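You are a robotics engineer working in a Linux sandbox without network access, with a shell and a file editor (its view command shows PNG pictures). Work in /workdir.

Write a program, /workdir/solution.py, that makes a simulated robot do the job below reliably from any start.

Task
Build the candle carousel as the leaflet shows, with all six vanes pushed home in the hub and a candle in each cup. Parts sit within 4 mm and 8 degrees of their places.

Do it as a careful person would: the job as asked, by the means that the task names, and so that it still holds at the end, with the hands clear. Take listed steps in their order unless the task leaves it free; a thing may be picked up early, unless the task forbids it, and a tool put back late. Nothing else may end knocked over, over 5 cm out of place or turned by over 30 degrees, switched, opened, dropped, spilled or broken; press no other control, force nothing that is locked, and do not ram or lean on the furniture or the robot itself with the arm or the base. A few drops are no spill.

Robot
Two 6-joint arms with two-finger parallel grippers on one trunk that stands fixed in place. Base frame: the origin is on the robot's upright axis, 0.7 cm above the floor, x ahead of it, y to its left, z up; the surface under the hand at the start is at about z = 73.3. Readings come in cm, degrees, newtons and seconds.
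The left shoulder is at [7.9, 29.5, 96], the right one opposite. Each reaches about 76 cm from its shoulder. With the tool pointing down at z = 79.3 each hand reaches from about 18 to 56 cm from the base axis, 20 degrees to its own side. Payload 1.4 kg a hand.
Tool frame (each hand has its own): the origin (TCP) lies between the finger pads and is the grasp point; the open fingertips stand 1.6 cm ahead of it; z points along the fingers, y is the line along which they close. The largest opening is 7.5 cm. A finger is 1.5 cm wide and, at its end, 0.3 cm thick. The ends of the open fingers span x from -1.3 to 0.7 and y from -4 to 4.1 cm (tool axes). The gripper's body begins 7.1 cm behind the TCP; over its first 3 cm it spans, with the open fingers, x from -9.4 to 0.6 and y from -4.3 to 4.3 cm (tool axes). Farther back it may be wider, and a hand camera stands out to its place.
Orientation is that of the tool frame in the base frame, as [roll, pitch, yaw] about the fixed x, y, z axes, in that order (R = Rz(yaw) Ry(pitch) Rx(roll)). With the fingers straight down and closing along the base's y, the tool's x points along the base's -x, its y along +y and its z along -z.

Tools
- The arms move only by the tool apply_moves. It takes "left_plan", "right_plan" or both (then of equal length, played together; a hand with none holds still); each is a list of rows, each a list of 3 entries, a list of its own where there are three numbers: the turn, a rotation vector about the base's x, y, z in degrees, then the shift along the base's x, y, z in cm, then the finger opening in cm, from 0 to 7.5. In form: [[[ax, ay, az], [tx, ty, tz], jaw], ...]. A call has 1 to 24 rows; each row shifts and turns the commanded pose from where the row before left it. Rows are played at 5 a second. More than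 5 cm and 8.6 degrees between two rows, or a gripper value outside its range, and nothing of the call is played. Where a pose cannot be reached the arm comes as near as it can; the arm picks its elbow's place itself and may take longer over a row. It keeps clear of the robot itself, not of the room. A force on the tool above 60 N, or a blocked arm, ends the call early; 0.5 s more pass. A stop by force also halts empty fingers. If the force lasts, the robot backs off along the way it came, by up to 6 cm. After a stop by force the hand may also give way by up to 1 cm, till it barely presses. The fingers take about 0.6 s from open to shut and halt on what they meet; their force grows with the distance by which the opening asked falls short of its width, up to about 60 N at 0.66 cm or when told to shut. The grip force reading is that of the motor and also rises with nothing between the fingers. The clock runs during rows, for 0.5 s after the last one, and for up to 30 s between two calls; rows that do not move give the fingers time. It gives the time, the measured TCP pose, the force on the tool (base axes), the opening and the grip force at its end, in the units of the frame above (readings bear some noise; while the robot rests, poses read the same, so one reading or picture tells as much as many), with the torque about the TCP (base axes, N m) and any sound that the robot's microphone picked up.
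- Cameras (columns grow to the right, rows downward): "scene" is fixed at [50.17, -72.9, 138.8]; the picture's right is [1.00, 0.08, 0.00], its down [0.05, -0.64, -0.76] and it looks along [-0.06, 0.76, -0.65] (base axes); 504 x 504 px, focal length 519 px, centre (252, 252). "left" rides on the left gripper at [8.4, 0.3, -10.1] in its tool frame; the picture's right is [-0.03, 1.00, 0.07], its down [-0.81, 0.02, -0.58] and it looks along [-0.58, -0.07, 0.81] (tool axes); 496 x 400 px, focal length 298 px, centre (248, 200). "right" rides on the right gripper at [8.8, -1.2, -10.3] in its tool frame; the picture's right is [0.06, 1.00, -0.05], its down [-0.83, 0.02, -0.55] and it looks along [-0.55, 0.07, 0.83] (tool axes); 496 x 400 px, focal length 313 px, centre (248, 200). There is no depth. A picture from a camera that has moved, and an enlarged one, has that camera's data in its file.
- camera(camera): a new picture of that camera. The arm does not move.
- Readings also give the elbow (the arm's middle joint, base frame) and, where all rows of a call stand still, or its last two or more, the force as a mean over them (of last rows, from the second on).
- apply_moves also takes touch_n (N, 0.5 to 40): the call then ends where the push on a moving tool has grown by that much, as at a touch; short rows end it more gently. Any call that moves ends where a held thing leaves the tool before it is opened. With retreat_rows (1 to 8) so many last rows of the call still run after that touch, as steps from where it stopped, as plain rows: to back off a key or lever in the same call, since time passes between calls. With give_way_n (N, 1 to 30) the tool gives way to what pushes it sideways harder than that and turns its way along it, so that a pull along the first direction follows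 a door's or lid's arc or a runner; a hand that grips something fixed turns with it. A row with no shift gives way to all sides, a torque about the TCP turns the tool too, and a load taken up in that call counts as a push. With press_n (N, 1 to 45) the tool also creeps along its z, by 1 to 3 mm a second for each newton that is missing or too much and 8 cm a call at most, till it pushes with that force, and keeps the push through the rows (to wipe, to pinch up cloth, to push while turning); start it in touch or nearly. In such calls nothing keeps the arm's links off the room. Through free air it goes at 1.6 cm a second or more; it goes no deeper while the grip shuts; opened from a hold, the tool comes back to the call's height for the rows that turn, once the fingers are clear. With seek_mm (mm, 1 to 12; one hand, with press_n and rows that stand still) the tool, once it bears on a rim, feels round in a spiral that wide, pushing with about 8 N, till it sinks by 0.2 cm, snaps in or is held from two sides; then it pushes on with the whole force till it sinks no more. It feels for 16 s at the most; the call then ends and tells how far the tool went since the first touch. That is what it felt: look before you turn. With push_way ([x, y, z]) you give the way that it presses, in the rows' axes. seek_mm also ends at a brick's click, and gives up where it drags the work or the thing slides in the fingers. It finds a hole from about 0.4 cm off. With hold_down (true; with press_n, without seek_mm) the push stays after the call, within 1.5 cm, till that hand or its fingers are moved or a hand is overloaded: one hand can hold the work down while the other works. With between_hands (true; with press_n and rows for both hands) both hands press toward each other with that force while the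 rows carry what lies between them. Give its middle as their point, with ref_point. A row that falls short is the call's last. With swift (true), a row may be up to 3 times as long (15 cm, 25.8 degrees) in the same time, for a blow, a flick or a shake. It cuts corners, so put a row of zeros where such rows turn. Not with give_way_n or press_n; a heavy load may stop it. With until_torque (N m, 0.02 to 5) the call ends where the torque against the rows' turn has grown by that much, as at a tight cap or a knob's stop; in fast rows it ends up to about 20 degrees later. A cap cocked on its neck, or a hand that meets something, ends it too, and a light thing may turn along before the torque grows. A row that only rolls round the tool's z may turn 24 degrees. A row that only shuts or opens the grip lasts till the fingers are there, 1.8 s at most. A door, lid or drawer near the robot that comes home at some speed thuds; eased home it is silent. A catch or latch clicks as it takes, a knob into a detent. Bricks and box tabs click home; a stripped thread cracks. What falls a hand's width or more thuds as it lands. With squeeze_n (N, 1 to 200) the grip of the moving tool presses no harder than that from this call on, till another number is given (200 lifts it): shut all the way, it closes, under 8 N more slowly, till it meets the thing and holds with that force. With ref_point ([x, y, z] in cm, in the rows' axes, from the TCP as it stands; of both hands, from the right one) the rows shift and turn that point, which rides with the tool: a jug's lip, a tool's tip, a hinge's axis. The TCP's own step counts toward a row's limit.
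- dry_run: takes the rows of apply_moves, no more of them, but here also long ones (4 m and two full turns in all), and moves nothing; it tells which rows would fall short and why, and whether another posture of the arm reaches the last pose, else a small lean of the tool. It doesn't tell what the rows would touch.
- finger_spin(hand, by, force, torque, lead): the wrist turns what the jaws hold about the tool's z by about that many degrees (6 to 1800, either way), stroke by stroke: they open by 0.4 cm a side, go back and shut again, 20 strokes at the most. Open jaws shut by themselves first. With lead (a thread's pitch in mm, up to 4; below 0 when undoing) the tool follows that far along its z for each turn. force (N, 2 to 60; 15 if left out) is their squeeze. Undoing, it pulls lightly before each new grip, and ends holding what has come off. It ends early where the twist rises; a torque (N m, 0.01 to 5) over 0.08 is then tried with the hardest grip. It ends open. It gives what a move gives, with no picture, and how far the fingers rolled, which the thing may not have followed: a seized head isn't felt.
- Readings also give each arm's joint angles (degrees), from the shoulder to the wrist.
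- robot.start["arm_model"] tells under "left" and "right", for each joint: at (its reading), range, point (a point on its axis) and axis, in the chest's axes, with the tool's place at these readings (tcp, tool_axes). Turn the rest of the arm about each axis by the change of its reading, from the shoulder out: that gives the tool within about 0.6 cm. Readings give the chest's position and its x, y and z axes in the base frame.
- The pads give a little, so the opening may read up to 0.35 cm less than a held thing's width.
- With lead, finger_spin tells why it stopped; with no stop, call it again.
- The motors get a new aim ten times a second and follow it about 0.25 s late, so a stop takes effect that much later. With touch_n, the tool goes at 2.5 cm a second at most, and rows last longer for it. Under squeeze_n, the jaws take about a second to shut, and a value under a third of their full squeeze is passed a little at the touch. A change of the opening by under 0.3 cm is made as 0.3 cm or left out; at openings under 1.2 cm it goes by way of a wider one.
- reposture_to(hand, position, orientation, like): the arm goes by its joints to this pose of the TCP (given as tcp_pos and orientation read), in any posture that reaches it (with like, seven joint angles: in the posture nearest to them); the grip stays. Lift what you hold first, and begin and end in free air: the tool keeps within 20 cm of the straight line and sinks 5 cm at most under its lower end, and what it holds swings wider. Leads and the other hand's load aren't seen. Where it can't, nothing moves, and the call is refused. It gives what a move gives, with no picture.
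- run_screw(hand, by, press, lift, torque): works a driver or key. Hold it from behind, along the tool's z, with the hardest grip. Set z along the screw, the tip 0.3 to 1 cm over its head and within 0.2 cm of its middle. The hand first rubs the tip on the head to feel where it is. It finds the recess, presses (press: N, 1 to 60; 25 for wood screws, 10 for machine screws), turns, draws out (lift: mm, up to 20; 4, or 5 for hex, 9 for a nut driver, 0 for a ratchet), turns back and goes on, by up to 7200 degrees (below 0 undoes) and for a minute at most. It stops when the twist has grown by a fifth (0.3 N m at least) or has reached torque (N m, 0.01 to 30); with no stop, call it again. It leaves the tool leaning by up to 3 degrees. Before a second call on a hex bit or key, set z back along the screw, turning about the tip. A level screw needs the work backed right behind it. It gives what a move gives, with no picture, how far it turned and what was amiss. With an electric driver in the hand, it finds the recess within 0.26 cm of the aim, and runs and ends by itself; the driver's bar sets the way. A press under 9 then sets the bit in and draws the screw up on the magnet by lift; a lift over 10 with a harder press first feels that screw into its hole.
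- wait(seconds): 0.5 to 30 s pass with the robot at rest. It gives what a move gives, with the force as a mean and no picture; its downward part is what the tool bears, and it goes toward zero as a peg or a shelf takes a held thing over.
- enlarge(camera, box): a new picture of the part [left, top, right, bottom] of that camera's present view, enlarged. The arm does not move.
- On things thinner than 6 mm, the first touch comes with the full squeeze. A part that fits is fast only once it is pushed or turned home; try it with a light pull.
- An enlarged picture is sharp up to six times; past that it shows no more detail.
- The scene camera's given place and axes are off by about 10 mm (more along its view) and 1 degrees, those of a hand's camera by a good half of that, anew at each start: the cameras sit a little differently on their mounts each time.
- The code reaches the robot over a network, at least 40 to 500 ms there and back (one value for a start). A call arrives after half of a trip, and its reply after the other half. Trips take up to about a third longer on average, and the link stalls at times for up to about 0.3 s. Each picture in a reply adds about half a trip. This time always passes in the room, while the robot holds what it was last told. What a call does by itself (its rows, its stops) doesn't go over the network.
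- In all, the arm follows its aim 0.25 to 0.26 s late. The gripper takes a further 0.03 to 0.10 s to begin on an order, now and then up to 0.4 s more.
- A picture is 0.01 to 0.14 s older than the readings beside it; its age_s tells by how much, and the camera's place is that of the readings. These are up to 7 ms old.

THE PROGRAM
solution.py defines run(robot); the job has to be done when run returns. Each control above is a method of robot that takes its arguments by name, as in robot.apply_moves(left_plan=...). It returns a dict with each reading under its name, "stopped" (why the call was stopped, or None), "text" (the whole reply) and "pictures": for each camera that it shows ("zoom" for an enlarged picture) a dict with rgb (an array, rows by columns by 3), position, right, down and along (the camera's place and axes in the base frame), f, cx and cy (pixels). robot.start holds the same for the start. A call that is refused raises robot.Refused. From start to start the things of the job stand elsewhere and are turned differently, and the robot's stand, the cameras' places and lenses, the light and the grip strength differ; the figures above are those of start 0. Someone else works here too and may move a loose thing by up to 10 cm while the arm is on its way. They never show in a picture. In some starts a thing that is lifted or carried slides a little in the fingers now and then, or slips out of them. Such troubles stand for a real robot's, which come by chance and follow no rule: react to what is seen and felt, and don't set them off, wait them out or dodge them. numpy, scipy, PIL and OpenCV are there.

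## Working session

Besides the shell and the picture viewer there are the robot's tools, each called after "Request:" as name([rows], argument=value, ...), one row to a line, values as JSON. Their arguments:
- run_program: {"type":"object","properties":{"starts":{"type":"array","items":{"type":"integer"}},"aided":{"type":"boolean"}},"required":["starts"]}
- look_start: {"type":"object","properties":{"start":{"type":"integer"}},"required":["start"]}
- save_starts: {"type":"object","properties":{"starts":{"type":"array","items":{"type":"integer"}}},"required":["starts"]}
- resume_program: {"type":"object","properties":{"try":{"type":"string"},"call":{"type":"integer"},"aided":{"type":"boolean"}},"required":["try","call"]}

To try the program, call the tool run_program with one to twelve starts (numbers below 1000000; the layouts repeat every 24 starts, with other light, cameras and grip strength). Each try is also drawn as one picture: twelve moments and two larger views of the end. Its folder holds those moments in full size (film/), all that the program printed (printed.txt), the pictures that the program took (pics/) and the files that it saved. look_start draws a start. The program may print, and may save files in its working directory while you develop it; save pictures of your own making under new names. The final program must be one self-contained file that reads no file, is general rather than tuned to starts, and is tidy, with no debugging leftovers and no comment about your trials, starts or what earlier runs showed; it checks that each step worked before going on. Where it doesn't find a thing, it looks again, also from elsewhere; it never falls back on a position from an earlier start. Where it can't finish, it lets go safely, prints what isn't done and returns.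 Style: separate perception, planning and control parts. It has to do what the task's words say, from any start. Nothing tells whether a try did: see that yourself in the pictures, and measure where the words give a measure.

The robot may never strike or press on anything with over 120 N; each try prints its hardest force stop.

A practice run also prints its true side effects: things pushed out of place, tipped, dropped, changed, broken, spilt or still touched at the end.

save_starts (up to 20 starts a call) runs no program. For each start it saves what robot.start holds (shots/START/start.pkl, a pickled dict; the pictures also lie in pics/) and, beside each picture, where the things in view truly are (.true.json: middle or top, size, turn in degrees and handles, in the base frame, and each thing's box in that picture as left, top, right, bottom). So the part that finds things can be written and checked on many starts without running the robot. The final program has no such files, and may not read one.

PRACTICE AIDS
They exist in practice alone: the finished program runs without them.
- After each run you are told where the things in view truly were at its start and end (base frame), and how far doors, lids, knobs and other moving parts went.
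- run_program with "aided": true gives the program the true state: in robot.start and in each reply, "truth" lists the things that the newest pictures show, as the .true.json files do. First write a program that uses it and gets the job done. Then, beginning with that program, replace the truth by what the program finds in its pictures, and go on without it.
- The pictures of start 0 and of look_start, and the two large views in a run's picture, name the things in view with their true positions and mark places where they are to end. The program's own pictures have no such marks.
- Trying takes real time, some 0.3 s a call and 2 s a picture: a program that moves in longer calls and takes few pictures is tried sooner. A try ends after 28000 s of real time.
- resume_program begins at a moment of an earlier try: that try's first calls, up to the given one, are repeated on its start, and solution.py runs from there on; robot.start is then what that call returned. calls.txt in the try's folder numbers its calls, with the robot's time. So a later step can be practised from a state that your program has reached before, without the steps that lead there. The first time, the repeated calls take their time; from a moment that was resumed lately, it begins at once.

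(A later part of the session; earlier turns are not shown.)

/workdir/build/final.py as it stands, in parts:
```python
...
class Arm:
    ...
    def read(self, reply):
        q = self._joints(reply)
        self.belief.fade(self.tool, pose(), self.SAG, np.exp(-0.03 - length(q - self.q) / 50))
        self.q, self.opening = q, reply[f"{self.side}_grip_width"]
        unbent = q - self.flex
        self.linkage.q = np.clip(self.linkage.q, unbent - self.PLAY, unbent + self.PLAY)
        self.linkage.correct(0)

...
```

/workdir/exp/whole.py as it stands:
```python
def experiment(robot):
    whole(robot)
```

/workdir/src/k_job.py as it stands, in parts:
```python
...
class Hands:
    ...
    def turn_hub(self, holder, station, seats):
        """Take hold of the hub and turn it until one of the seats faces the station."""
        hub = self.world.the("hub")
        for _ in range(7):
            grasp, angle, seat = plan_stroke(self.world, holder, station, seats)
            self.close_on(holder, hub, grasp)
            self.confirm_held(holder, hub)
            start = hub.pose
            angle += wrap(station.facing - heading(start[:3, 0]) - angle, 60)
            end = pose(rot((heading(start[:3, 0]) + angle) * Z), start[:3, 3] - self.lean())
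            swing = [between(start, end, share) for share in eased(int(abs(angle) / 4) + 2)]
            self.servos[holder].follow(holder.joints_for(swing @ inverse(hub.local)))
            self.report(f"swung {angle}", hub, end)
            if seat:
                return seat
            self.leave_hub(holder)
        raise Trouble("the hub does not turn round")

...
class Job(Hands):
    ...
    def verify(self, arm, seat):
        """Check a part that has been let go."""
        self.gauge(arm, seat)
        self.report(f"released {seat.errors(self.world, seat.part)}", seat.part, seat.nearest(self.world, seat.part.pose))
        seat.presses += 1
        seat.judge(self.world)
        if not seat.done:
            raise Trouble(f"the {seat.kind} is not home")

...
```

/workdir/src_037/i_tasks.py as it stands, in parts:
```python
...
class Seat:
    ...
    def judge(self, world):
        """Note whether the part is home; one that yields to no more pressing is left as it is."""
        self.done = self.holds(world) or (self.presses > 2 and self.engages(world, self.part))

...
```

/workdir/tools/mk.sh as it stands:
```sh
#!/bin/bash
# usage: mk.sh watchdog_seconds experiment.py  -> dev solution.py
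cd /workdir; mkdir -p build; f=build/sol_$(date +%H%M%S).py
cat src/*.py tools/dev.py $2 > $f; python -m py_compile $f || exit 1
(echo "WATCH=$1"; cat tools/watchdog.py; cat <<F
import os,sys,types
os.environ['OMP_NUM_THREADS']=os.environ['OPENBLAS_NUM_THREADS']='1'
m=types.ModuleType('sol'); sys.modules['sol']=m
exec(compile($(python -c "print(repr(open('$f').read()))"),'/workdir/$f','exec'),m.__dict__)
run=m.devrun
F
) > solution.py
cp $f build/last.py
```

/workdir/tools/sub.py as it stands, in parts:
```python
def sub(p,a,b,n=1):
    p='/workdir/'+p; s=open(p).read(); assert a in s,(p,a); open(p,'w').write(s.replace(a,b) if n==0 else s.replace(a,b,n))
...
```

Request:
run_program(starts=[481,482,483,485,486,488,489,490,500,501,502,503])

```text
start 481: the program ran to its end; ended at 1527 s after 1488 calls; force stops 0; side effects: none; picture: runs/037_start481/film.png
truly, at the start (base frame, cm): carousel turntable middle [60.9, 23.2, 84.4], turned 29.0 degrees; carousel post middle [63.0, 40.2, 83.5], turned 161.0 degrees; carousel post middle [62.7, 34.4, 83.5], turned 178.0 degrees; carousel bridge middle [41.1, 15.7, 75.6], turned 82.0 degrees; vane hub middle [49.0, 27.5, 77.4], turned -74.0 degrees; carousel vane middle [40.1, -14.2, 75.7], turned 113.0 degrees; carousel vane middle [50.7, -12.9, 76.9], turned -93.0 degrees; carousel vane middle [59.4, -13.3, 76.9], turned 87.0 degrees; carousel vane middle [40.1, -33.3, 75.9], turned -101.0 degrees; carousel vane middle [50.9, -25.9, 76.8], turned 81.0 degrees; carousel vane middle [59.3, -36.2, 75.5], turned -45.0 degrees; carousel candle middle [53.7, 38.9, 77.7], turned -66.0 degrees; carousel candle middle [42.0, 26.4, 77.7], turned 1.0 degrees; carousel candle middle [46.5, 33.0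, 77.7], turned 36.0 degrees; carousel candle middle [66.5, 32.7, 77.7], turned -178.0 degrees
truly, at the end (base frame, cm): carousel turntable middle [54.2, 5.4, 86.5], turned 84.0 degrees; carousel post middle [54.6, 12.4, 83.6], turned 146.0 degrees; carousel post middle [53.7, -1.5, 83.6], turned 160.0 degrees; carousel bridge middle [54.1, 5.4, 90.9], turned 86.0 degrees; vane hub middle [54.2, 5.5, 96.1], turned -151.0 degrees; carousel vane middle [48.2, 9.0, 94.9], turned 149.0 degrees; carousel vane middle [60.2, 8.9, 94.9], turned 29.0 degrees; carousel vane middle [48.1, 2.1, 94.9], turned -151.0 degrees; carousel vane middle [54.1, -1.5, 94.9], turned -91.0 degrees; carousel vane middle [60.1, 1.9, 94.9], turned -31.0 degrees; carousel vane middle [54.3, 12.4, 94.8], turned 89.0 degrees; carousel candle middle [47.8, 0.8, 79.7], turned -110.0 degrees; carousel candle middle [59.8, 0.0, 79.7], turned -20.0 degrees; carousel candle middle [60.5, 10.0, 79.7], turned 2.0 degrees; carousel candle middle [48.5, 10.8, 79.7], turned 167.0 degrees
Setback: the candle does not go in.
The carousel is built.

start 482: the program ran to its end; ended at 1757 s after 1272 calls; force stops 0; side effects: none; picture: runs/037_start482/film.png
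truly, at the start (base frame, cm): carousel turntable middle [51.8, 9.0, 83.9], turned 110.0 degrees; carousel post middle [57.2, 29.4, 82.9], turned -25.0 degrees; carousel post middle [56.8, 23.5, 82.9], turned -11.0 degrees; carousel bridge middle [31.2, -19.1, 74.8], turned 84.0 degrees; vane hub middle [41.9, 13.5, 76.7], turned -58.0 degrees; carousel vane middle [28.8, 6.1, 74.1], turned 83.0 degrees; carousel vane middle [43.7, -25.2, 76.1], turned -94.0 degrees; carousel vane middle [52.6, -25.8, 76.1], turned -94.0 degrees; carousel vane middle [33.0, -43.2, 74.8], turned -59.0 degrees; carousel vane middle [43.7, -43.4, 74.8], turned -114.0 degrees; carousel vane middle [51.7, -40.3, 76.1], turned -94.0 degrees; carousel candle middle [54.4, 19.5, 77.0], turned 55.0 degrees; carousel candle middle [40.7, 32.1, 77.0], turned -82.0 degrees; carousel candle middle [54.1, 32.9, 77.0], turned 163.0 degrees; carousel candle middle [42.6, 20.3, 77.0], turned 84.0 degrees; carousel base middle [47.9, -6.5, 75.9], turned -94.0 degrees
truly, at the end (base frame, cm): carousel turntable middle [47.6, -6.5, 86.0], turned -117.0 degrees; carousel post middle [47.0, -13.6, 83.0], turned -44.0 degrees; carousel post middle [48.2, 0.7, 83.0], turned -25.0 degrees; carousel bridge middle [47.6, -6.5, 90.6], turned 85.0 degrees; vane hub middle [47.5, -6.4, 95.9], turned -90.0 degrees; carousel vane middle [47.5, -13.6, 94.7], turned -90.0 degrees; carousel vane middle [53.7, -2.9, 94.8], turned 30.0 degrees; carousel vane middle [53.7, -10.0, 94.8], turned -30.0 degrees; carousel vane middle [41.3, -2.8, 94.7], turned 150.0 degrees; carousel vane middle [47.5, 0.7, 94.7], turned 90.0 degrees; carousel vane middle [41.3, -10.0, 94.7], turned -150.0 degrees; carousel candle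 middle [41.9, -0.8, 79.0], turned -42.0 degrees; carousel candle middle [54.2, -1.8, 79.0], turned -119.0 degrees; carousel candle middle [41.0, -11.1, 79.0], turned 145.0 degrees; carousel candle middle [53.3, -12.2, 79.0], turned 64.0 degrees
Setback: the bridge has moved.
The carousel is built.

start 483: the program ran to its end; ended at 1575 s after 1370 calls; force stops 0; side effects: none; picture: runs/037_start483/film.png
truly, at the start (base frame, cm): carousel turntable middle [60.7, 11.9, 83.8], turned -176.0 degrees; carousel post middle [65.2, 28.5, 82.8], turned 91.0 degrees; carousel post middle [64.7, 22.9, 82.8], turned 97.0 degrees; carousel bridge middle [42.4, 2.6, 75.2], turned 85.0 degrees; vane hub middle [49.6, 15.1, 76.9], turned 6.0 degrees; carousel vane middle [36.3, -12.7, 74.5], turned 86.0 degrees; carousel vane middle [51.2, -22.7, 76.4], turned -95.0 degrees; carousel vane middle [62.3, -22.4, 75.9], turned 17.0 degrees; carousel vane middle [37.2, -41.2, 75.2], turned -51.0 degrees; carousel vane middle [50.0, -36.3, 76.4], turned -95.0 degrees; carousel vane middle [58.4, -37.1, 76.4], turned -95.0 degrees; carousel candle middle [49.8, 21.9, 77.2], turned 120.0 degrees; carousel candle middle [44.0, 27.1, 77.2], turned -139.0 degrees; carousel candle middle [68.6, 17.2, 77.2], turned -167.0 degrees; carousel candle middle [42.9, 32.3, 77.2], turned 0.0 degrees; carousel project board middle [52.8, -4.9, 75.0], turned -95.0 degrees
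truly, at the end (base frame, cm): carousel turntable middle [54.4, -4.5, 85.7], turned -43.0 degrees; carousel post middle [53.7, -11.2, 82.9], turned 78.0 degrees; carousel post middle [55.1, 2.3, 82.9], turned 87.0 degrees; carousel bridge middle [54.4, -4.5, 90.1], turned 84.0 degrees; vane hub middle [54.3, -4.5, 95.1], turned -89.0 degrees; carousel vane middle [54.4, -11.2, 94.0], turned -89.0 degrees; carousel vane middle [60.2, -1.0, 94.1], turned 31.0 degrees; carousel vane middle [60.2, -7.8, 94.0], turned -29.0 degrees; carousel vane middle [54.3, 2.3, 93.9], turned 91.0 degrees; carousel vane middle [48.6, -7.9, 93.9], turned -149.0 degrees; carousel vane middle [48.5, -1.2, 93.9], turned 151.0 degrees; carousel candle middle [60.7, -0.2, 79.1], turned 85.0 degrees; carousel candle middle [59.8, -9.9, 79.1], turned -156.0 degrees; carousel candle middle [49.1, 1.0, 79.1], turned 138.0 degrees; carousel candle middle [48.1, -8.7, 79.1], turned -44.0 degrees
Setback: the hub is not where it was.
The carousel is built.

start 485: the program ran to its end; ended at 1171 s after 935 calls; force stops 0; side effects: none; picture: runs/037_start485/film.png
truly, at the start (base frame, cm): carousel turntable middle [46.9, 18.3, 85.4], turned -168.0 degrees; carousel post middle [49.3, 36.3, 84.4], turned -168.0 degrees; carousel post middle [49.7, 30.4, 84.4], turned -115.0 degrees; carousel bridge middle [30.1, 4.9, 76.4], turned 94.0 degrees; vane hub middle [35.2, 18.2, 78.3], turned 178.0 degrees; carousel vane middle [29.7, -17.2, 76.5], turned -83.0 degrees; carousel vane middle [25.3, -3.4, 75.8], turned 80.0 degrees; carousel vane middle [49.1, -16.6, 76.5], turned 108.0 degrees; carousel vane middle [31.6, -32.0, 76.6], turned -60.0 degrees; carousel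 vane middle [39.5, -36.2, 76.5], turned -83.0 degrees; carousel vane middle [52.6, -35.9, 77.5], turned -92.0 degrees; carousel candle middle [29.5, 42.0, 77.7], turned 107.0 degrees; carousel candle middle [52.3, 38.3, 78.6], turned -155.0 degrees; carousel candle middle [27.3, 15.8, 78.6], turned -37.0 degrees; carousel candle middle [53.9, 28.1, 78.6], turned -73.0 degrees; carousel project board middle [41.8, -0.2, 76.2], turned -86.0 degrees
truly, at the end (base frame, cm): carousel turntable middle [44.7, -0.1, 87.5], turned 11.0 degrees; carousel post middle [48.4, 35.5, 84.5], turned -131.0 degrees; carousel post middle [49.7, 30.4, 84.4], turned -115.0 degrees; carousel bridge middle [30.1, 4.9, 76.4], turned 94.0 degrees; vane hub middle [35.2, 18.2, 78.3], turned 178.0 degrees; carousel vane middle [29.6, -17.3, 76.5], turned -83.0 degrees; carousel vane middle [25.3, -3.4, 75.8], turned 82.0 degrees; carousel vane middle [49.1, -16.6, 76.5], turned 108.0 degrees; carousel vane middle [31.5, -32.0, 76.6], turned -61.0 degrees; carousel vane middle [39.5, -36.2, 76.5], turned -83.0 degrees; carousel vane middle [52.6, -36.3, 77.3], turned -92.0 degrees; carousel candle middle [50.4, 5.5, 80.5], turned 80.0 degrees; carousel candle middle [65.2, 36.8, 75.8], turned 153.0 degrees; carousel candle middle [51.1, -4.8, 80.7], turned -70.0 degrees; carousel candle middle [38.9, -5.6, 80.5], turned -113.0 degrees
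Setback: the left arm was stopped on its way.
Setback: the turntable is not where it was.
Setback: the turntable has moved.
Setback: the candle is not home.
Setback: the candle is not where it was.
Setback: the candle is not where it was.
Setback: the candle has moved.
Setback: the candle is not where it was.
Setback: the candle is not where it was.
Setback: the left arm was stopped on its way.
Setback: the candle is not where it was.
Setback: the candle has moved.
Setback: the candle is not where it was.
Setback: the candle is not where it was.
Setback: the candle is not where it was.
Setback: the candle is not where it was.
Setback: the candle is not where it was.
Setback: the fingers do not get to the candle.
Not in place: candle, post, post, bridge, hub, vane, vane, vane, vane, vane, vane.

start 486: the program ran to its end; ended at 2322 s after 1554 calls; force stops 0; side effects: none; picture: runs/037_start486/film.png
truly, at the start (base frame, cm): carousel turntable middle [49.7, 17.4, 83.4], turned 115.0 degrees; carousel post middle [52.8, 35.0, 82.4], turned 153.0 degrees; carousel post middle [53.2, 29.3, 82.4], turned -142.0 degrees; carousel bridge middle [35.8, 2.5, 74.6], turned 95.0 degrees; vane hub middle [39.5, 21.5, 76.4], turned 143.0 degrees; carousel vane middle [58.4, -17.5, 75.3], turned -9.0 degrees; carousel vane middle [42.6, -18.1, 74.8], turned 133.0 degrees; carousel vane middle [30.8, -13.2, 73.9], turned -81.0 degrees; carousel vane middle [35.0, -32.2, 74.7], turned 136.0 degrees; carousel vane middle [51.3, -30.5, 74.7], turned 88.0 degrees; carousel vane middle [59.6, -38.6, 74.7], turned 141.0 degrees; carousel candle middle [33.8, 36.1, 76.7], turned -134.0 degrees; carousel candle middle [35.1, 41.2, 75.8], turned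 -11.0 degrees; carousel candle middle [55.0, 37.2, 76.7], turned 113.0 degrees; carousel candle middle [43.6, 39.2, 76.7], turned 111.0 degrees; carousel project board middle [45.6, -0.5, 74.5], turned -86.0 degrees
truly, at the end (base frame, cm): carousel turntable middle [48.3, -0.1, 85.4], turned -114.0 degrees; carousel post middle [47.9, 6.8, 82.5], turned 128.0 degrees; carousel post middle [48.7, -7.0, 82.5], turned -142.0 degrees; carousel bridge middle [48.3, -0.1, 89.8], turned 93.0 degrees; vane hub middle [48.3, -0.2, 94.9], turned 90.0 degrees; carousel vane middle [54.3, 3.3, 93.8], turned 30.0 degrees; carousel vane middle [54.3, -3.6, 93.8], turned -30.0 degrees; carousel vane middle [48.3, -7.0, 93.8], turned -90.0 degrees; carousel vane middle [48.3, 6.7, 93.8], turned 91.0 degrees; carousel vane middle [42.4, 3.3, 93.8], turned 150.0 degrees; carousel vane middle [42.4, -3.6, 93.8], turned -150.0 degrees; carousel candle middle [53.9, 5.2, 78.6], turned -167.0 degrees; carousel candle middle [42.1, 4.5, 78.6], turned -22.0 degrees; carousel candle middle [42.6, -5.4, 78.6], turned 138.0 degrees; carousel candle middle [54.5, -4.8, 78.6], turned 74.0 degrees
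Setback: the candle is not where it was.
Setback: the candle has moved.
Setback: the fingers do not get to the vane.
The carousel is built.

start 488: the program ran to its end; ended at 1712 s after 1357 calls; force stops 0; side effects: none; picture: runs/037_start488/film.png
truly, at the start (base frame, cm): carousel turntable middle [55.9, 17.8, 84.8], turned 150.0 degrees; carousel post middle [55.4, 35.7, 83.8], turned 3.0 degrees; carousel post middle [55.7, 29.9, 83.8], turned 92.0 degrees; carousel bridge middle [32.6, -6.5, 75.6], turned 94.0 degrees; vane hub middle [41.2, 14.1, 77.8], turned 130.0 degrees; carousel vane middle [40.5, -19.0, 77.2], turned -86.0 degrees; carousel vane middle [49.2, -18.4, 77.2], turned -86.0 degrees; carousel vane middle [66.4, -32.6, 75.2], turned -87.0 degrees; carousel vane middle [39.2, -33.2, 76.9], turned -152.0 degrees; carousel vane middle [50.1, -32.4, 77.2], turned -86.0 degrees; carousel vane middle [57.2, -34.8, 76.0], turned 110.0 degrees; carousel candle middle [30.6, 14.5, 77.2], turned -14.0 degrees; carousel candle middle [37.6, 36.1, 78.0], turned 2.0 degrees; carousel candle middle [57.4, 27.1, 78.0], turned 97.0 degrees; carousel candle middle [50.5, 24.3, 78.0], turned -164.0 degrees
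truly, at the end (base frame, cm): carousel turntable middle [49.5, -2.7, 86.8], turned -117.0 degrees; carousel post middle [49.6, 4.2, 83.9], turned -44.0 degrees; carousel post middle [49.8, -9.7, 83.9], turned 72.0 degrees; carousel bridge middle [49.2, -2.7, 91.2], turned 91.0 degrees; vane hub middle [48.9, -2.5, 96.3], turned -77.0 degrees; carousel vane middle [42.4, -0.6, 94.4], turned 163.0 degrees; carousel vane middle [43.9, -7.3, 95.0], turned -137.0 degrees; carousel vane middle [66.4, -32.6, 75.2], turned -87.0 degrees; carousel vane middle [47.4, 4.2, 94.6], turned 103.0 degrees; carousel vane middle [54.4, 2.3, 95.1], turned 41.0 degrees; carousel vane middle [57.2, -34.8, 76.0], turned 110.0 degrees; carousel candle middle [56.1, -7.8, 80.0], turned -45.0 degrees; carousel candle middle [56.0, 2.2, 80.2], turned -28.0 degrees; carousel candle middle [44.0, 2.1, 80.0], turned -7.0 degrees; carousel candle middle [44.2, -8.0, 80.0], turned -172.0 degrees
Setback: the vane or its seat is not where it should be.
Setback: the candle is not where it was.
Setback: there is no way to grasp a candle.
Setback: there is no way to grasp a candle.
Setback: there is no way to grasp a candle.
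Setback: there is no way to grasp a candle.
Setback: there is no way to grasp a candle.
Setback: there is no way to grasp a candle.
Setback: there is no way to grasp a candle.
Setback: there is no way to grasp a candle.
Setback: there is no way to grasp a candle.
Setback: there is no way to grasp a candle.
Not in place: candle, vane, vane, vane.

start 489: the program ran to its end; ended at 1521 s after 1406 calls; force stops 0; side effects: none; picture: runs/037_start489/film.png
truly, at the start (base frame, cm): carousel turntable middle [44.4, 26.1, 83.7], turned -163.0 degrees; carousel post middle [49.0, 45.2, 82.7], turned -128.0 degrees; carousel post middle [48.9, 39.3, 82.7], turned 133.0 degrees; carousel bridge middle [25.4, -1.8, 74.6], turned -90.0 degrees; vane hub middle [35.2, 29.3, 76.5], turned 167.0 degrees; carousel vane middle [32.6, -10.9, 74.6], turned -81.0 degrees; carousel vane middle [38.4, -11.1, 75.9], turned 93.0 degrees; carousel vane middle [47.3, -10.1, 75.9], turned -91.0 degrees; carousel vane middle [25.2, -23.9, 75.1], turned 179.0 degrees; carousel vane middle [39.7, -23.0, 75.7], turned 65.0 degrees; carousel vane middle [49.4, -20.9, 75.4], turned 57.0 degrees; carousel candle middle [34.7, 41.3, 76.8], turned -52.0 degrees; carousel candle middle [24.9, 46.5, 76.8], turned -40.0 degrees; carousel candle middle [31.1, 47.3, 76.8], turned -124.0 degrees; carousel candle middle [42.6, 34.9, 76.8], turned 156.0 degrees; carousel base middle [41.6, 9.0, 75.7], turned -91.0 degrees
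truly, at the end (base frame, cm): carousel turntable middle [41.5, 8.9, 85.8], turned -59.0 degrees; carousel post middle [41.5, 1.7, 82.8], turned 154.0 degrees; carousel post middle [41.6, 16.1, 82.8], turned 113.0 degrees; carousel bridge middle [41.5, 8.9, 90.3], turned -90.0 degrees; vane hub middle [41.5, 8.9, 95.7], turned 88.0 degrees; carousel vane middle [47.6, 5.1, 94.5], turned -32.0 degrees; carousel vane middle [41.3, 1.7, 94.5], turned -92.0 degrees; carousel vane middle [47.8, 12.2, 94.5], turned 28.0 degrees; carousel vane middle [35.4, 12.7, 94.5], turned 148.0 degrees; carousel vane middle [35.2, 5.5, 94.5], turned -152.0 degrees; carousel vane middle [41.7, 16.0, 94.4], turned 88.0 degrees; carousel candle middle [35.3, 3.9, 78.8], turned -129.0 degrees; carousel candle middle [47.8, 14.1, 78.8], turned -77.0 degrees; carousel candle middle [47.6, 3.8, 78.8], turned 148.0 degrees; carousel candle middle [35.4, 14.2, 78.8], turned 120.0 degrees
Setback: the vane is not where it was.
The carousel is built.

start 490: the program ran to its end; ended at 1521 s after 1373 calls; force stops 0; side effects: none; picture: runs/037_start490/film.png
truly, at the start (base frame, cm): carousel turntable middle [55.8, 18.5, 84.6], turned 74.0 degrees; carousel post middle [61.7, 36.7, 83.6], turned -116.0 degrees; carousel post middle [61.2, 30.8, 83.6], turned -103.0 degrees; carousel bridge middle [34.7, 14.2, 75.5], turned -79.0 degrees; vane hub middle [47.6, 16.9, 77.4], turned -171.0 degrees; carousel vane middle [38.4, -16.7, 76.8], turned -95.0 degrees; carousel vane middle [31.7, -9.6, 74.7], turned -90.0 degrees; carousel vane middle [54.4, -23.0, 75.5], turned -26.0 degrees; carousel vane middle [34.6, -30.5, 75.5], turned 115.0 degrees; carousel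 vane middle [46.1, -31.7, 76.8], turned -95.0 degrees; carousel vane middle [56.6, -35.2, 75.5], turned 4.0 degrees; carousel candle middle [48.3, 36.2, 77.7], turned 149.0 degrees; carousel candle middle [61.0, 26.8, 77.7], turned -39.0 degrees; carousel candle middle [40.1, 26.3, 77.7], turned 162.0 degrees; carousel candle middle [56.3, 41.3, 77.7], turned 122.0 degrees; carousel project board middle [48.8, 1.5, 75.3], turned -95.0 degrees
truly, at the end (base frame, cm): carousel turntable middle [51.3, 1.5, 86.6], turned 175.0 degrees; carousel post middle [51.9, 8.7, 83.7], turned -141.0 degrees; carousel post middle [50.6, -5.6, 83.7], turned -126.0 degrees; carousel bridge middle [51.3, 1.5, 91.2], turned -95.0 degrees; vane hub middle [51.3, 1.5, 96.5], turned 148.0 degrees; carousel vane middle [57.6, 4.9, 95.4], turned 28.0 degrees; carousel vane middle [51.1, -5.6, 95.3], turned -92.0 degrees; carousel vane middle [57.4, -2.2, 95.3], turned -32.0 degrees; carousel vane middle [51.6, 8.6, 95.3], turned 88.0 degrees; carousel vane middle [45.1, -1.9, 95.3], turned -152.0 degrees; carousel vane middle [45.3, 5.2, 95.3], turned 148.0 degrees; carousel candle middle [57.9, 6.1, 79.7], turned 124.0 degrees; carousel candle middle [45.5, 7.3, 79.7], turned -121.0 degrees; carousel candle middle [56.9, -4.2, 79.7], turned 147.0 degrees; carousel candle middle [44.6, -2.9, 79.7], turned 39.0 degrees
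The carousel is built.

start 500: the program ran to its end; ended at 1670 s after 1475 calls; force stops 0; side effects: none; picture: runs/037_start500/film.png
truly, at the start (base frame, cm): carousel turntable middle [52.5, 22.9, 85.5], turned -135.0 degrees; carousel post middle [55.9, 41.7, 84.5], turned -76.0 degrees; carousel post middle [56.4, 35.8, 84.5], turned -12.0 degrees; carousel bridge middle [30.4, 31.3, 76.2], turned -76.0 degrees; vane hub middle [39.0, 23.5, 78.3], turned -142.0 degrees; carousel vane middle [54.7, -14.3, 77.4], turned -21.0 degrees; carousel vane middle [34.2, 14.1, 76.4], turned 179.0 degrees; carousel vane middle [63.7, -10.4, 76.5], turned 113.0 degrees; carousel vane middle [38.6, -33.6, 76.5], turned 113.0 degrees; carousel vane middle [53.2, -28.6, 76.5], turned -88.0 degrees; carousel vane middle [61.0, -35.1, 76.4], turned -67.0 degrees; carousel candle middle [33.5, 5.9, 78.6], turned 170.0 degrees; carousel candle middle [40.9, 33.2, 78.6], turned -17.0 degrees; carousel candle middle [60.7, 41.1, 78.6], turned -125.0 degrees; carousel candle middle [59.7, 27.9, 78.6], turned 106.0 degrees; carousel project board middle [48.6, 4.8, 76.2], turned -86.0 degrees
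truly, at the end (base frame, cm): carousel turntable middle [50.5, 5.5, 87.6], turned 28.0 degrees; carousel post middle [49.9, 12.6, 84.6], turned -82.0 degrees; carousel post middle [51.0, -1.7, 84.6], turned -28.0 degrees; carousel bridge middle [50.4, 5.5, 92.2], turned 95.0 degrees; vane hub middle [50.6, 5.5, 97.5], turned 149.0 degrees; carousel vane middle [56.8, 8.9, 96.3], turned 29.0 degrees; carousel vane middle [44.3, 2.0, 96.3], turned -151.0 degrees; carousel vane middle [50.7, 12.6, 96.3], turned 89.0 degrees; carousel vane middle [56.7, 1.8, 96.3], turned -31.0 degrees; carousel vane middle [44.5, 9.2, 96.3], turned 149.0 degrees; carousel vane middle [50.4, -1.7, 96.3], turned -91.0 degrees; carousel candle middle [57.0, 0.8, 80.6], turned 166.0 degrees; carousel candle middle [44.7, -0.2, 80.6], turned -54.0 degrees; carousel candle middle [43.9, 10.1, 80.6], turned -111.0 degrees; carousel candle middle [56.3, 11.1, 80.6], turned 81.0 degrees
Setback: the bridge has moved.
Setback: the hub is not where it was.
Setback: the fingers did not close on the vane.
The carousel is built.

start 501: the program ran to its end; ended at 1736 s after 1407 calls; force stops 0; side effects: none; picture: runs/037_start501/film.png
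truly, at the start (base frame, cm): carousel turntable middle [50.9, 23.5, 84.1], turned 77.0 degrees; carousel post middle [53.0, 41.2, 83.2], turned -36.0 degrees; carousel post middle [52.8, 35.5, 83.2], turned -118.0 degrees; carousel bridge middle [29.8, 17.9, 75.6], turned 99.0 degrees; vane hub middle [41.0, 26.7, 77.3], turned -155.0 degrees; carousel vane middle [33.8, -10.3, 76.8], turned 88.0 degrees; carousel vane middle [43.1, -9.1, 76.8], turned -162.0 degrees; carousel vane middle [57.5, -13.2, 74.9], turned -92.0 degrees; carousel vane middle [33.2, -24.1, 76.8], turned -118.0 degrees; carousel vane middle [41.9, -24.1, 76.8], turned -92.0 degrees; carousel vane middle [53.2, -30.4, 75.6], turned 86.0 degrees; carousel candle middle [38.9, 37.9, 77.6], turned 43.0 degrees; carousel candle middle [56.0, 34.4, 77.6], turned 122.0 degrees; carousel candle middle [46.6, 49.4, 76.8], turned -126.0 degrees; carousel candle middle [47.1, 34.6, 77.6], turned -101.0 degrees; carousel project board middle [42.7, 7.3, 75.4], turned -92.0 degrees
truly, at the end (base frame, cm): carousel turntable middle [45.6, 7.3, 86.1], turned 155.0 degrees; carousel post middle [45.8, 14.0, 83.3], turned -56.0 degrees; carousel post middle [45.5, 0.5, 83.3], turned 172.0 degrees; carousel bridge middle [45.6, 7.2, 90.4], turned 89.0 degrees; vane hub middle [45.6, 7.2, 95.4], turned 149.0 degrees; carousel vane middle [51.4, 3.8, 94.3], turned -31.0 degrees; carousel vane middle [51.5, 10.5, 94.3], turned 29.0 degrees; carousel vane middle [45.8, 14.0, 94.2], turned 88.0 degrees; carousel vane middle [39.9, 10.7, 94.2], turned 149.0 degrees; carousel vane middle [39.7, 4.0, 93.9], turned -151.0 degrees; carousel vane middle [45.5, 0.5, 93.9], turned -91.0 degrees; carousel candle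 middle [51.3, 2.3, 79.5], turned -18.0 degrees; carousel candle middle [39.9, 12.2, 79.5], turned -99.0 degrees; carousel candle middle [51.5, 11.9, 79.5], turned -175.0 degrees; carousel candle middle [39.7, 2.5, 79.5], turned -160.0 degrees
Setback: the fingers did not close on the vane.
Setback: the vane has not slid as it should.
Setback: the fingers do not get to the vane.
Setback: the hub is not where it was.
The carousel is built.

start 502: the program ran to its end; ended at 1721 s after 1338 calls; force stops 0; side effects: none; picture: runs/037_start502/film.png
truly, at the start (base frame, cm): carousel turntable middle [65.7, 21.9, 83.3], turned 38.0 degrees; carousel post middle [67.2, 36.4, 82.4], turned 147.0 degrees; carousel post middle [66.6, 30.7, 82.4], turned -147.0 degrees; carousel bridge middle [42.7, 11.3, 74.6], turned -90.0 degrees; vane hub middle [52.9, 16.2, 76.4], turned 70.0 degrees; carousel vane middle [39.9, -13.2, 75.0], turned -32.0 degrees; carousel vane middle [52.2, -15.6, 75.9], turned -96.0 degrees; carousel vane middle [60.8, -16.5, 75.9], turned -96.0 degrees; carousel vane middle [38.6, -35.3, 74.6], turned -144.0 degrees; carousel vane middle [50.8, -29.5, 75.9], turned -96.0 degrees; carousel vane middle [62.6, -29.4, 74.6], turned -104.0 degrees; carousel candle middle [50.8, 32.4, 76.7], turned -121.0 degrees; carousel candle middle [47.8, 41.1, 76.7], turned 155.0 degrees; carousel candle middle [49.3, 23.8, 76.7], turned 131.0 degrees; carousel candle middle [52.7, 35.5, 76.7], turned -125.0 degrees; carousel project board middle [54.1, 2.6, 74.4], turned -96.0 degrees
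truly, at the end (base frame, cm): carousel turntable middle [56.6, 2.4, 85.4], turned -177.0 degrees; carousel post middle [57.4, 9.2, 82.5], turned 132.0 degrees; carousel post middle [55.9, -4.5, 82.5], turned -169.0 degrees; carousel bridge middle [56.6, 2.3, 89.8], turned -96.0 degrees; vane hub middle [56.6, 2.4, 94.9], turned 30.0 degrees; carousel vane middle [50.7, -1.0, 93.7], turned -150.0 degrees; carousel vane middle [62.6, 5.9, 93.6], turned 30.0 degrees; carousel vane middle [62.6, -1.0, 93.7], turned -30.0 degrees; carousel vane middle [50.7, 5.9, 93.7], turned 150.0 degrees; carousel vane middle [56.7, -4.5, 93.7], turned -90.0 degrees; carousel vane middle [56.6, 9.3, 93.7], turned 91.0 degrees; carousel candle middle [51.2, 8.0, 78.6], turned -155.0 degrees; carousel candle middle [63.1, 6.7, 78.6], turned 97.0 degrees; carousel candle middle [62.0, -3.3, 78.6], turned 100.0 degrees; carousel candle middle [50.2, -1.9, 78.6], turned 162.0 degrees
The carousel is built.

start 503: the program ran to its end; ended at 1539 s after 1395 calls; force stops 0; side effects: none; picture: runs/037_start503/film.png
truly, at the start (base frame, cm): carousel turntable middle [51.6, 26.3, 85.3], turned -53.0 degrees; carousel post middle [52.0, 44.7, 84.3], turned -11.0 degrees; carousel post middle [52.0, 38.7, 84.3], turned -15.0 degrees; carousel bridge middle [26.4, 21.4, 76.1], turned -96.0 degrees; vane hub middle [39.6, 25.9, 78.1], turned 20.0 degrees; carousel vane middle [31.4, -13.4, 76.5], turned 7.0 degrees; carousel vane middle [42.3, -8.9, 77.6], turned 99.0 degrees; carousel vane middle [51.1, -10.3, 77.6], turned -90.0 degrees; carousel vane middle [33.3, -26.2, 77.6], turned -62.0 degrees; carousel vane middle [42.2, -24.7, 77.6], turned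 -90.0 degrees; carousel vane middle [50.9, -26.4, 77.6], turned -53.0 degrees; carousel candle middle [27.3, 39.5, 78.4], turned -107.0 degrees; carousel candle middle [56.5, 33.4, 78.4], turned -39.0 degrees; carousel candle middle [26.7, 51.4, 77.5], turned 153.0 degrees; carousel candle middle [55.5, 45.3, 78.4], turned -26.0 degrees; carousel project board middle [42.2, 8.5, 76.1], turned -90.0 degrees
truly, at the end (base frame, cm): carousel turntable middle [45.4, 8.5, 87.4], turned 94.0 degrees; carousel post middle [45.3, 15.6, 84.4], turned -37.0 degrees; carousel post middle [45.3, 1.4, 84.4], turned -19.0 degrees; carousel bridge middle [45.3, 8.4, 91.9], turned -90.0 degrees; vane hub middle [45.4, 8.5, 97.2], turned -31.0 degrees; carousel vane middle [45.5, 15.6, 95.9], turned 89.0 degrees; carousel vane middle [51.5, 4.8, 96.0], turned -31.0 degrees; carousel vane middle [51.6, 11.9, 96.0], turned 29.0 degrees; carousel vane middle [39.3, 12.2, 95.9], turned 149.0 degrees; carousel vane middle [45.3, 1.4, 96.1], turned -91.0 degrees; carousel vane middle [39.2, 5.0, 96.0], turned -151.0 degrees; carousel candle middle [51.4, 13.6, 80.4], turned -144.0 degrees; carousel candle middle [39.2, 3.4, 80.4], turned -44.0 degrees; carousel candle middle [51.5, 3.4, 80.4], turned 113.0 degrees; carousel candle middle [39.2, 13.6, 80.4], turned 80.0 degrees
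Setback: the bridge has moved.
The carousel is built.
```

```bash
cd /workdir; ls runs/037_start485; ls runs/037_start485/pics | wc -l; head -12 runs/037_start485/calls.txt | cut -c1-300; ls runs/037_start485/pics | head -20; cat runs/037_start485/pics/003_zoom.json | head -40
```

```text
calls.txt
film
film.png
pics
printed.txt
solution.py
668
1 0.2 s dry_run
2 3.6 s apply_moves
3 3.7 s enlarge
4 3.9 s dry_run
5 5.7 s apply_moves
6 5.8 s enlarge
7 6.0 s dry_run
8 7.9 s apply_moves
9 8.0 s enlarge
10 8.5 s dry_run
11 12.1 s apply_moves
12 12.2 s enlarge
000_left.json
000_left.png
000_right.json
000_right.png
000_scene.json
000_scene.png
003_zoom.json
003_zoom.png
007_zoom.json
007_zoom.png
010_zoom.json
010_zoom.png
014_zoom.json
014_zoom.png
018_zoom.json
018_zoom.png
022_zoom.json
022_zoom.png
023_zoom.json
023_zoom.png
{"position": [21.13, 43.51, 111.84], "right": [-0.5582, 0.8297, 0.0001], "down": [0.3126, 0.2102, 0.9263], "along": [0.7686, 0.5171, -0.3767], "f": 282.9, "cx": 248.0, "cy": 200.0, "age_s": 0.03}
```

View /workdir/runs/037_start485/film.png

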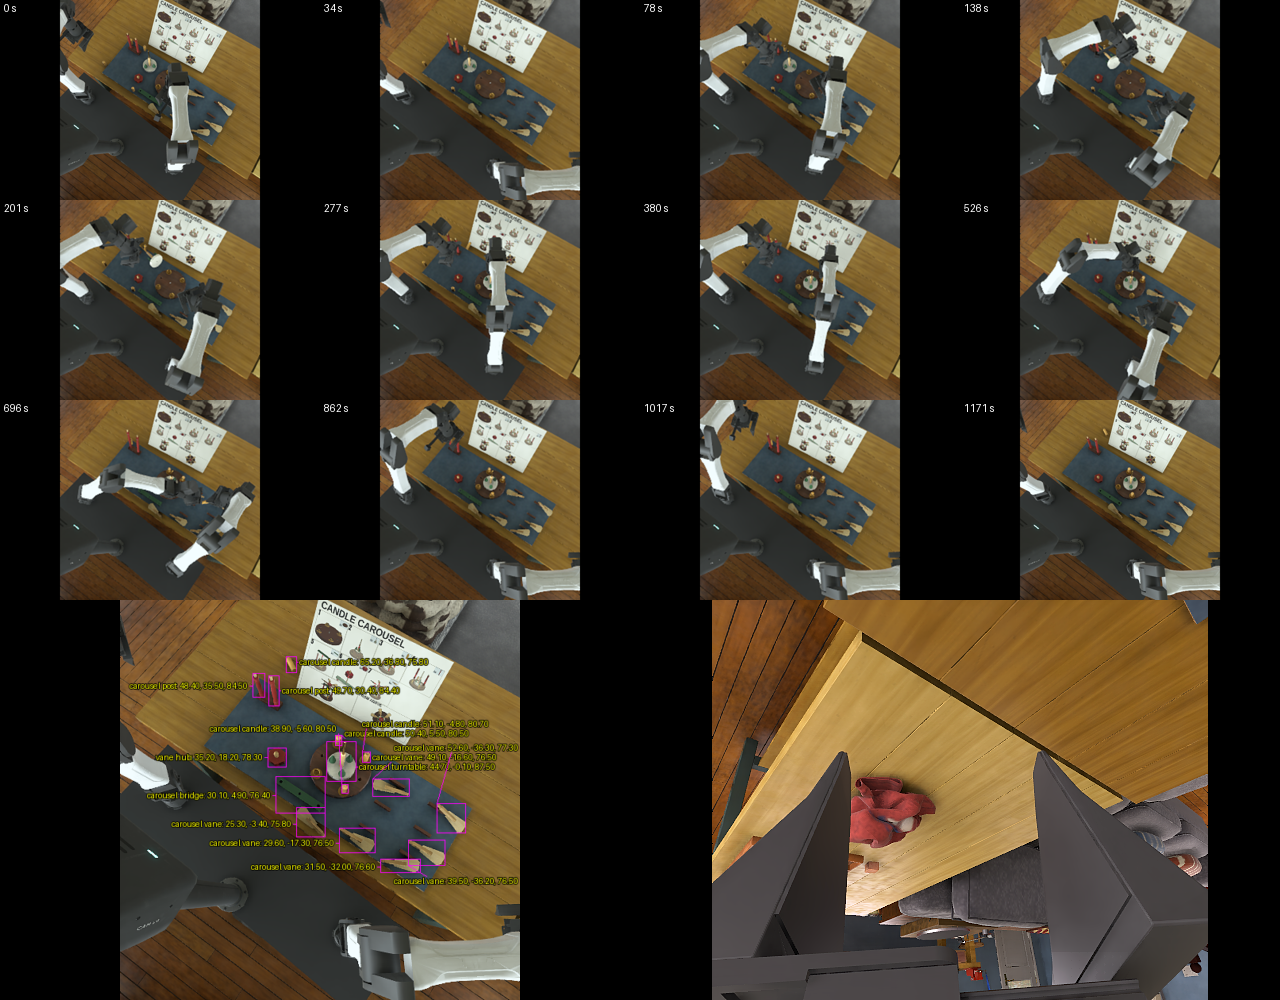

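View /workdir/runs/037_start488/film.png

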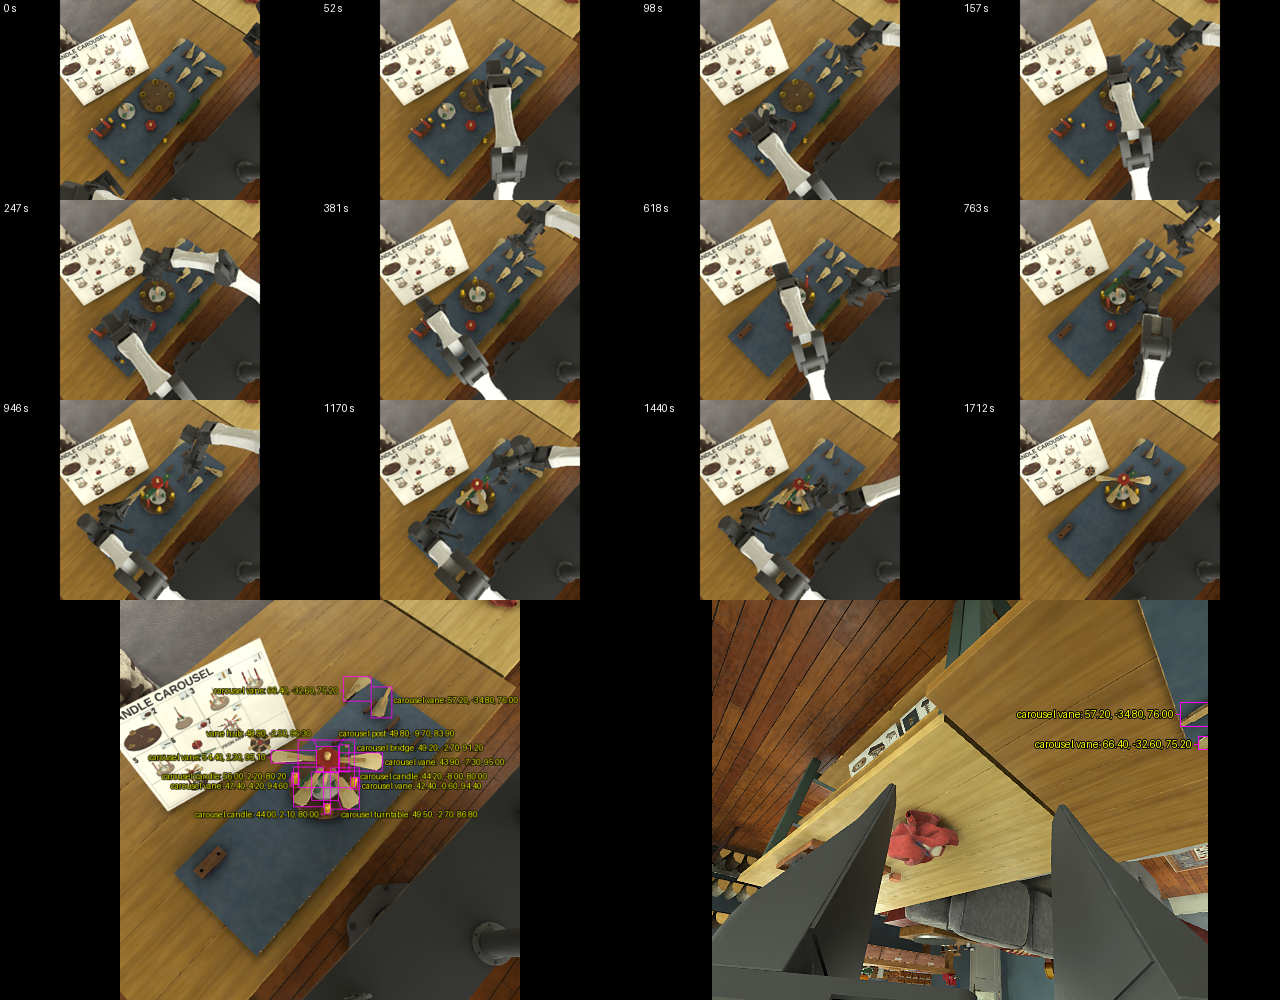

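```bash
cd /workdir && cat > /tmp/e.py <<'E'
exec(open('/workdir/tools/sub.py').read())
sub('src/k_job.py','''        if seat:
            (self.fit_vane''','''        if seat:
            seat.presses += bool(seat.part)
            (self.fit_vane''')
sub('src/k_job.py','''        seat.presses += 1
        seat.judge''','''        seat.judge''')
sub('src/i_tasks.py','self.presses > 2 and','self.presses > 1 and')
E
python /tmp/e.py; grep -n presses src/*.py; for r in runs/034_start*; do grep -h 'candle pushed\|candle released' $r/log.txt | sed -E 's/.*candle (pushed|released) ([0-9]*) ?\[ *([-0-9.]+) +([-0-9.]+) +([-0-9.]+) *\].*/\2:\3(\5)/' | tr '\n' ' '; echo; done
```

```text
src/i_tasks.py:23:    presses: int = 0
src/i_tasks.py:52:        self.done = self.holds(world) or (self.presses > 1 and self.engages(world, self.part))
src/i_tasks.py:55:        self.part, self.presses, self.done = None, 0, False
src/k_job.py:663:            seat.presses += bool(seat.part)
3:0.69(1.03) 9:0.47(0.55) 14:-0.01(0.62) 20:-0.04(0.33) :0.01(0.35) 3:0.74(2.31) 9:0.24(0.26) 14:-0.09(0.73) 20:-0.11(1.15) :0.09(2.77) 3:0.53(0.82) 9:0.4(0.68) 14:0.07(5.9) 20:-0.1(1.16) :0.05(3.42) 3:0.74(0.64) 9:0.51(0.62) 14:0.08(0.53) 20:0.07(0.68) :0.07(2.72) 
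3:-0.09(0.84) 9:-0.06(0.74) :0.01(2.75) 3:-0.03(0.96) 9:-0.06(0.38) :-0.(0.5) 3:-0.16(1.24) 9:-0.12(0.24) :0.02(2.13) 3:0.02(0.8) 9:0.02(0.34) :0.03(0.39) 
3:-0.02(1.05) 9:-0.09(0.93) :-0.01(0.42) 3:-0.07(0.46) 9:-0.07(0.7) :0.02(1.04) 3:-0.43(0.66) 9:-0.13(1.97) :-0.(0.25) 3:-0.03(0.67) 9:-0.04(0.54) :-0.(0.81) 
3:0.01(1.21) 9:-0.01(0.16) :-0.05(0.14) 3:-0.02(0.16) 9:-0.01(0.36) :-0.01(0.39) 3:0.01(0.72) 9:-0.03(1.04) :-0.(1.37) 3:-0.02(0.28) 9:-0.01(0.37) :0.01(0.44) 
3:0.04(0.41) 9:0.02(0.31) :-0.01(0.53) 3:-0.06(0.46) 9:-0.05(0.41) :0.03(1.42) 3:-0.13(0.83) 9:-0.16(0.65) :0.02(1.75) 3:0.04(0.25) 9:0.04(0.19) :0.04(0.71) 
3:-0.13(1.) 9:-0.06(0.85) :0.05(0.88) 3:-0.1(0.62) 9:-0.09(0.35) :0.05(1.7) 3:-0.06(1.94) 9:-0.06(2.05) :0.06(2.64) 3:-0.03(2.64) 9:-0.02(2.35) :0.1(4.45) 
3:-0.02(0.7) 9:-0.02(0.67) :-0.01(0.74) 3:-0.07(0.15) 9:-0.02(0.34) :-0.03(0.18) 3:0.01(1.28) 9:-0.09(1.01) :-0.04(0.93) 3:-0.(0.93) 9:-0.04(1.07) :-0.01(0.36) 
3:-0.07(0.45) 9:-0.03(0.68) :0.03(1.29) 3:-0.1(0.82) 9:-0.09(0.26) :0.04(1.92) 3:0.09(21.53) 3:0.06(0.39) 9:0.07(0.22) :0.02(1.82) 3:0.17(0.57) 9:0.2(1.08) :-0.13(1.48) 
3:0.01(0.42) 9:0.02(0.46) :-0.01(0.33) 3:-0.03(0.38) 9:-0.(0.1) :-0.(0.29) 3:-0.09(1.15) 9:-0.13(0.54) :-0.01(0.52) 3:-0.02(0.74) 9:-0.01(0.97) :0.02(0.6) 
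3:-0.02(0.2) 9:0.02(0.49) :-0.05(0.28) 3:0.07(0.42) 9:0.05(0.41) :0.01(1.64) 3:-0.05(0.41) 9:-0.05(0.6) :0.01(1.28) 3:0.05(0.47) 9:-0.(0.79) :-0.(0.49) 
3:-0.(1.54) 9:0.02(1.14) :-0.01(0.9) 3:0.26(0.7) 9:-0.09(1.07) 14:-0.09(0.76) :0.01(0.87) 3:-0.09(0.69) 9:-0.42(1.33) :0.01(2.34) 3:0.15(0.79) 9:-0.09(0.69) :0.(1.92) 
3:0.04(0.81) 9:0.04(1.1) :-0.03(0.9) 3:-0.09(0.48) 9:-0.08(0.5) :0.(0.87) 3:-0.11(0.85) 9:-0.13(0.97) :0.01(1.47) 3:-0.03(0.52) 9:-0.07(0.58) :0.01(0.74) 
```

```bash
cd /workdir && sed -i 's/self\.presses > 1 and/self.retries > 4 and/; s/presses: int/retries: int/; s/self\.presses/self.retries/; s/seat\.presses/seat.retries/' src/*.py && grep -n 'retries' src/*.py && tools/mk.sh 9000 exp/whole.py && timeout 200 python tools/pre.py
```

```text
src/i_tasks.py:23:    retries: int = 0
src/i_tasks.py:52:        self.done = self.holds(world) or (self.retries > 4 and self.engages(world, self.part))
src/i_tasks.py:55:        self.part, self.retries, self.done = None, 0, False
src/k_job.py:663:            seat.retries += bool(seat.part)
missing [] [True, True, True] True
mount diff [ 0.01  0.   -0.02 -0.    0.    0.  ]
```

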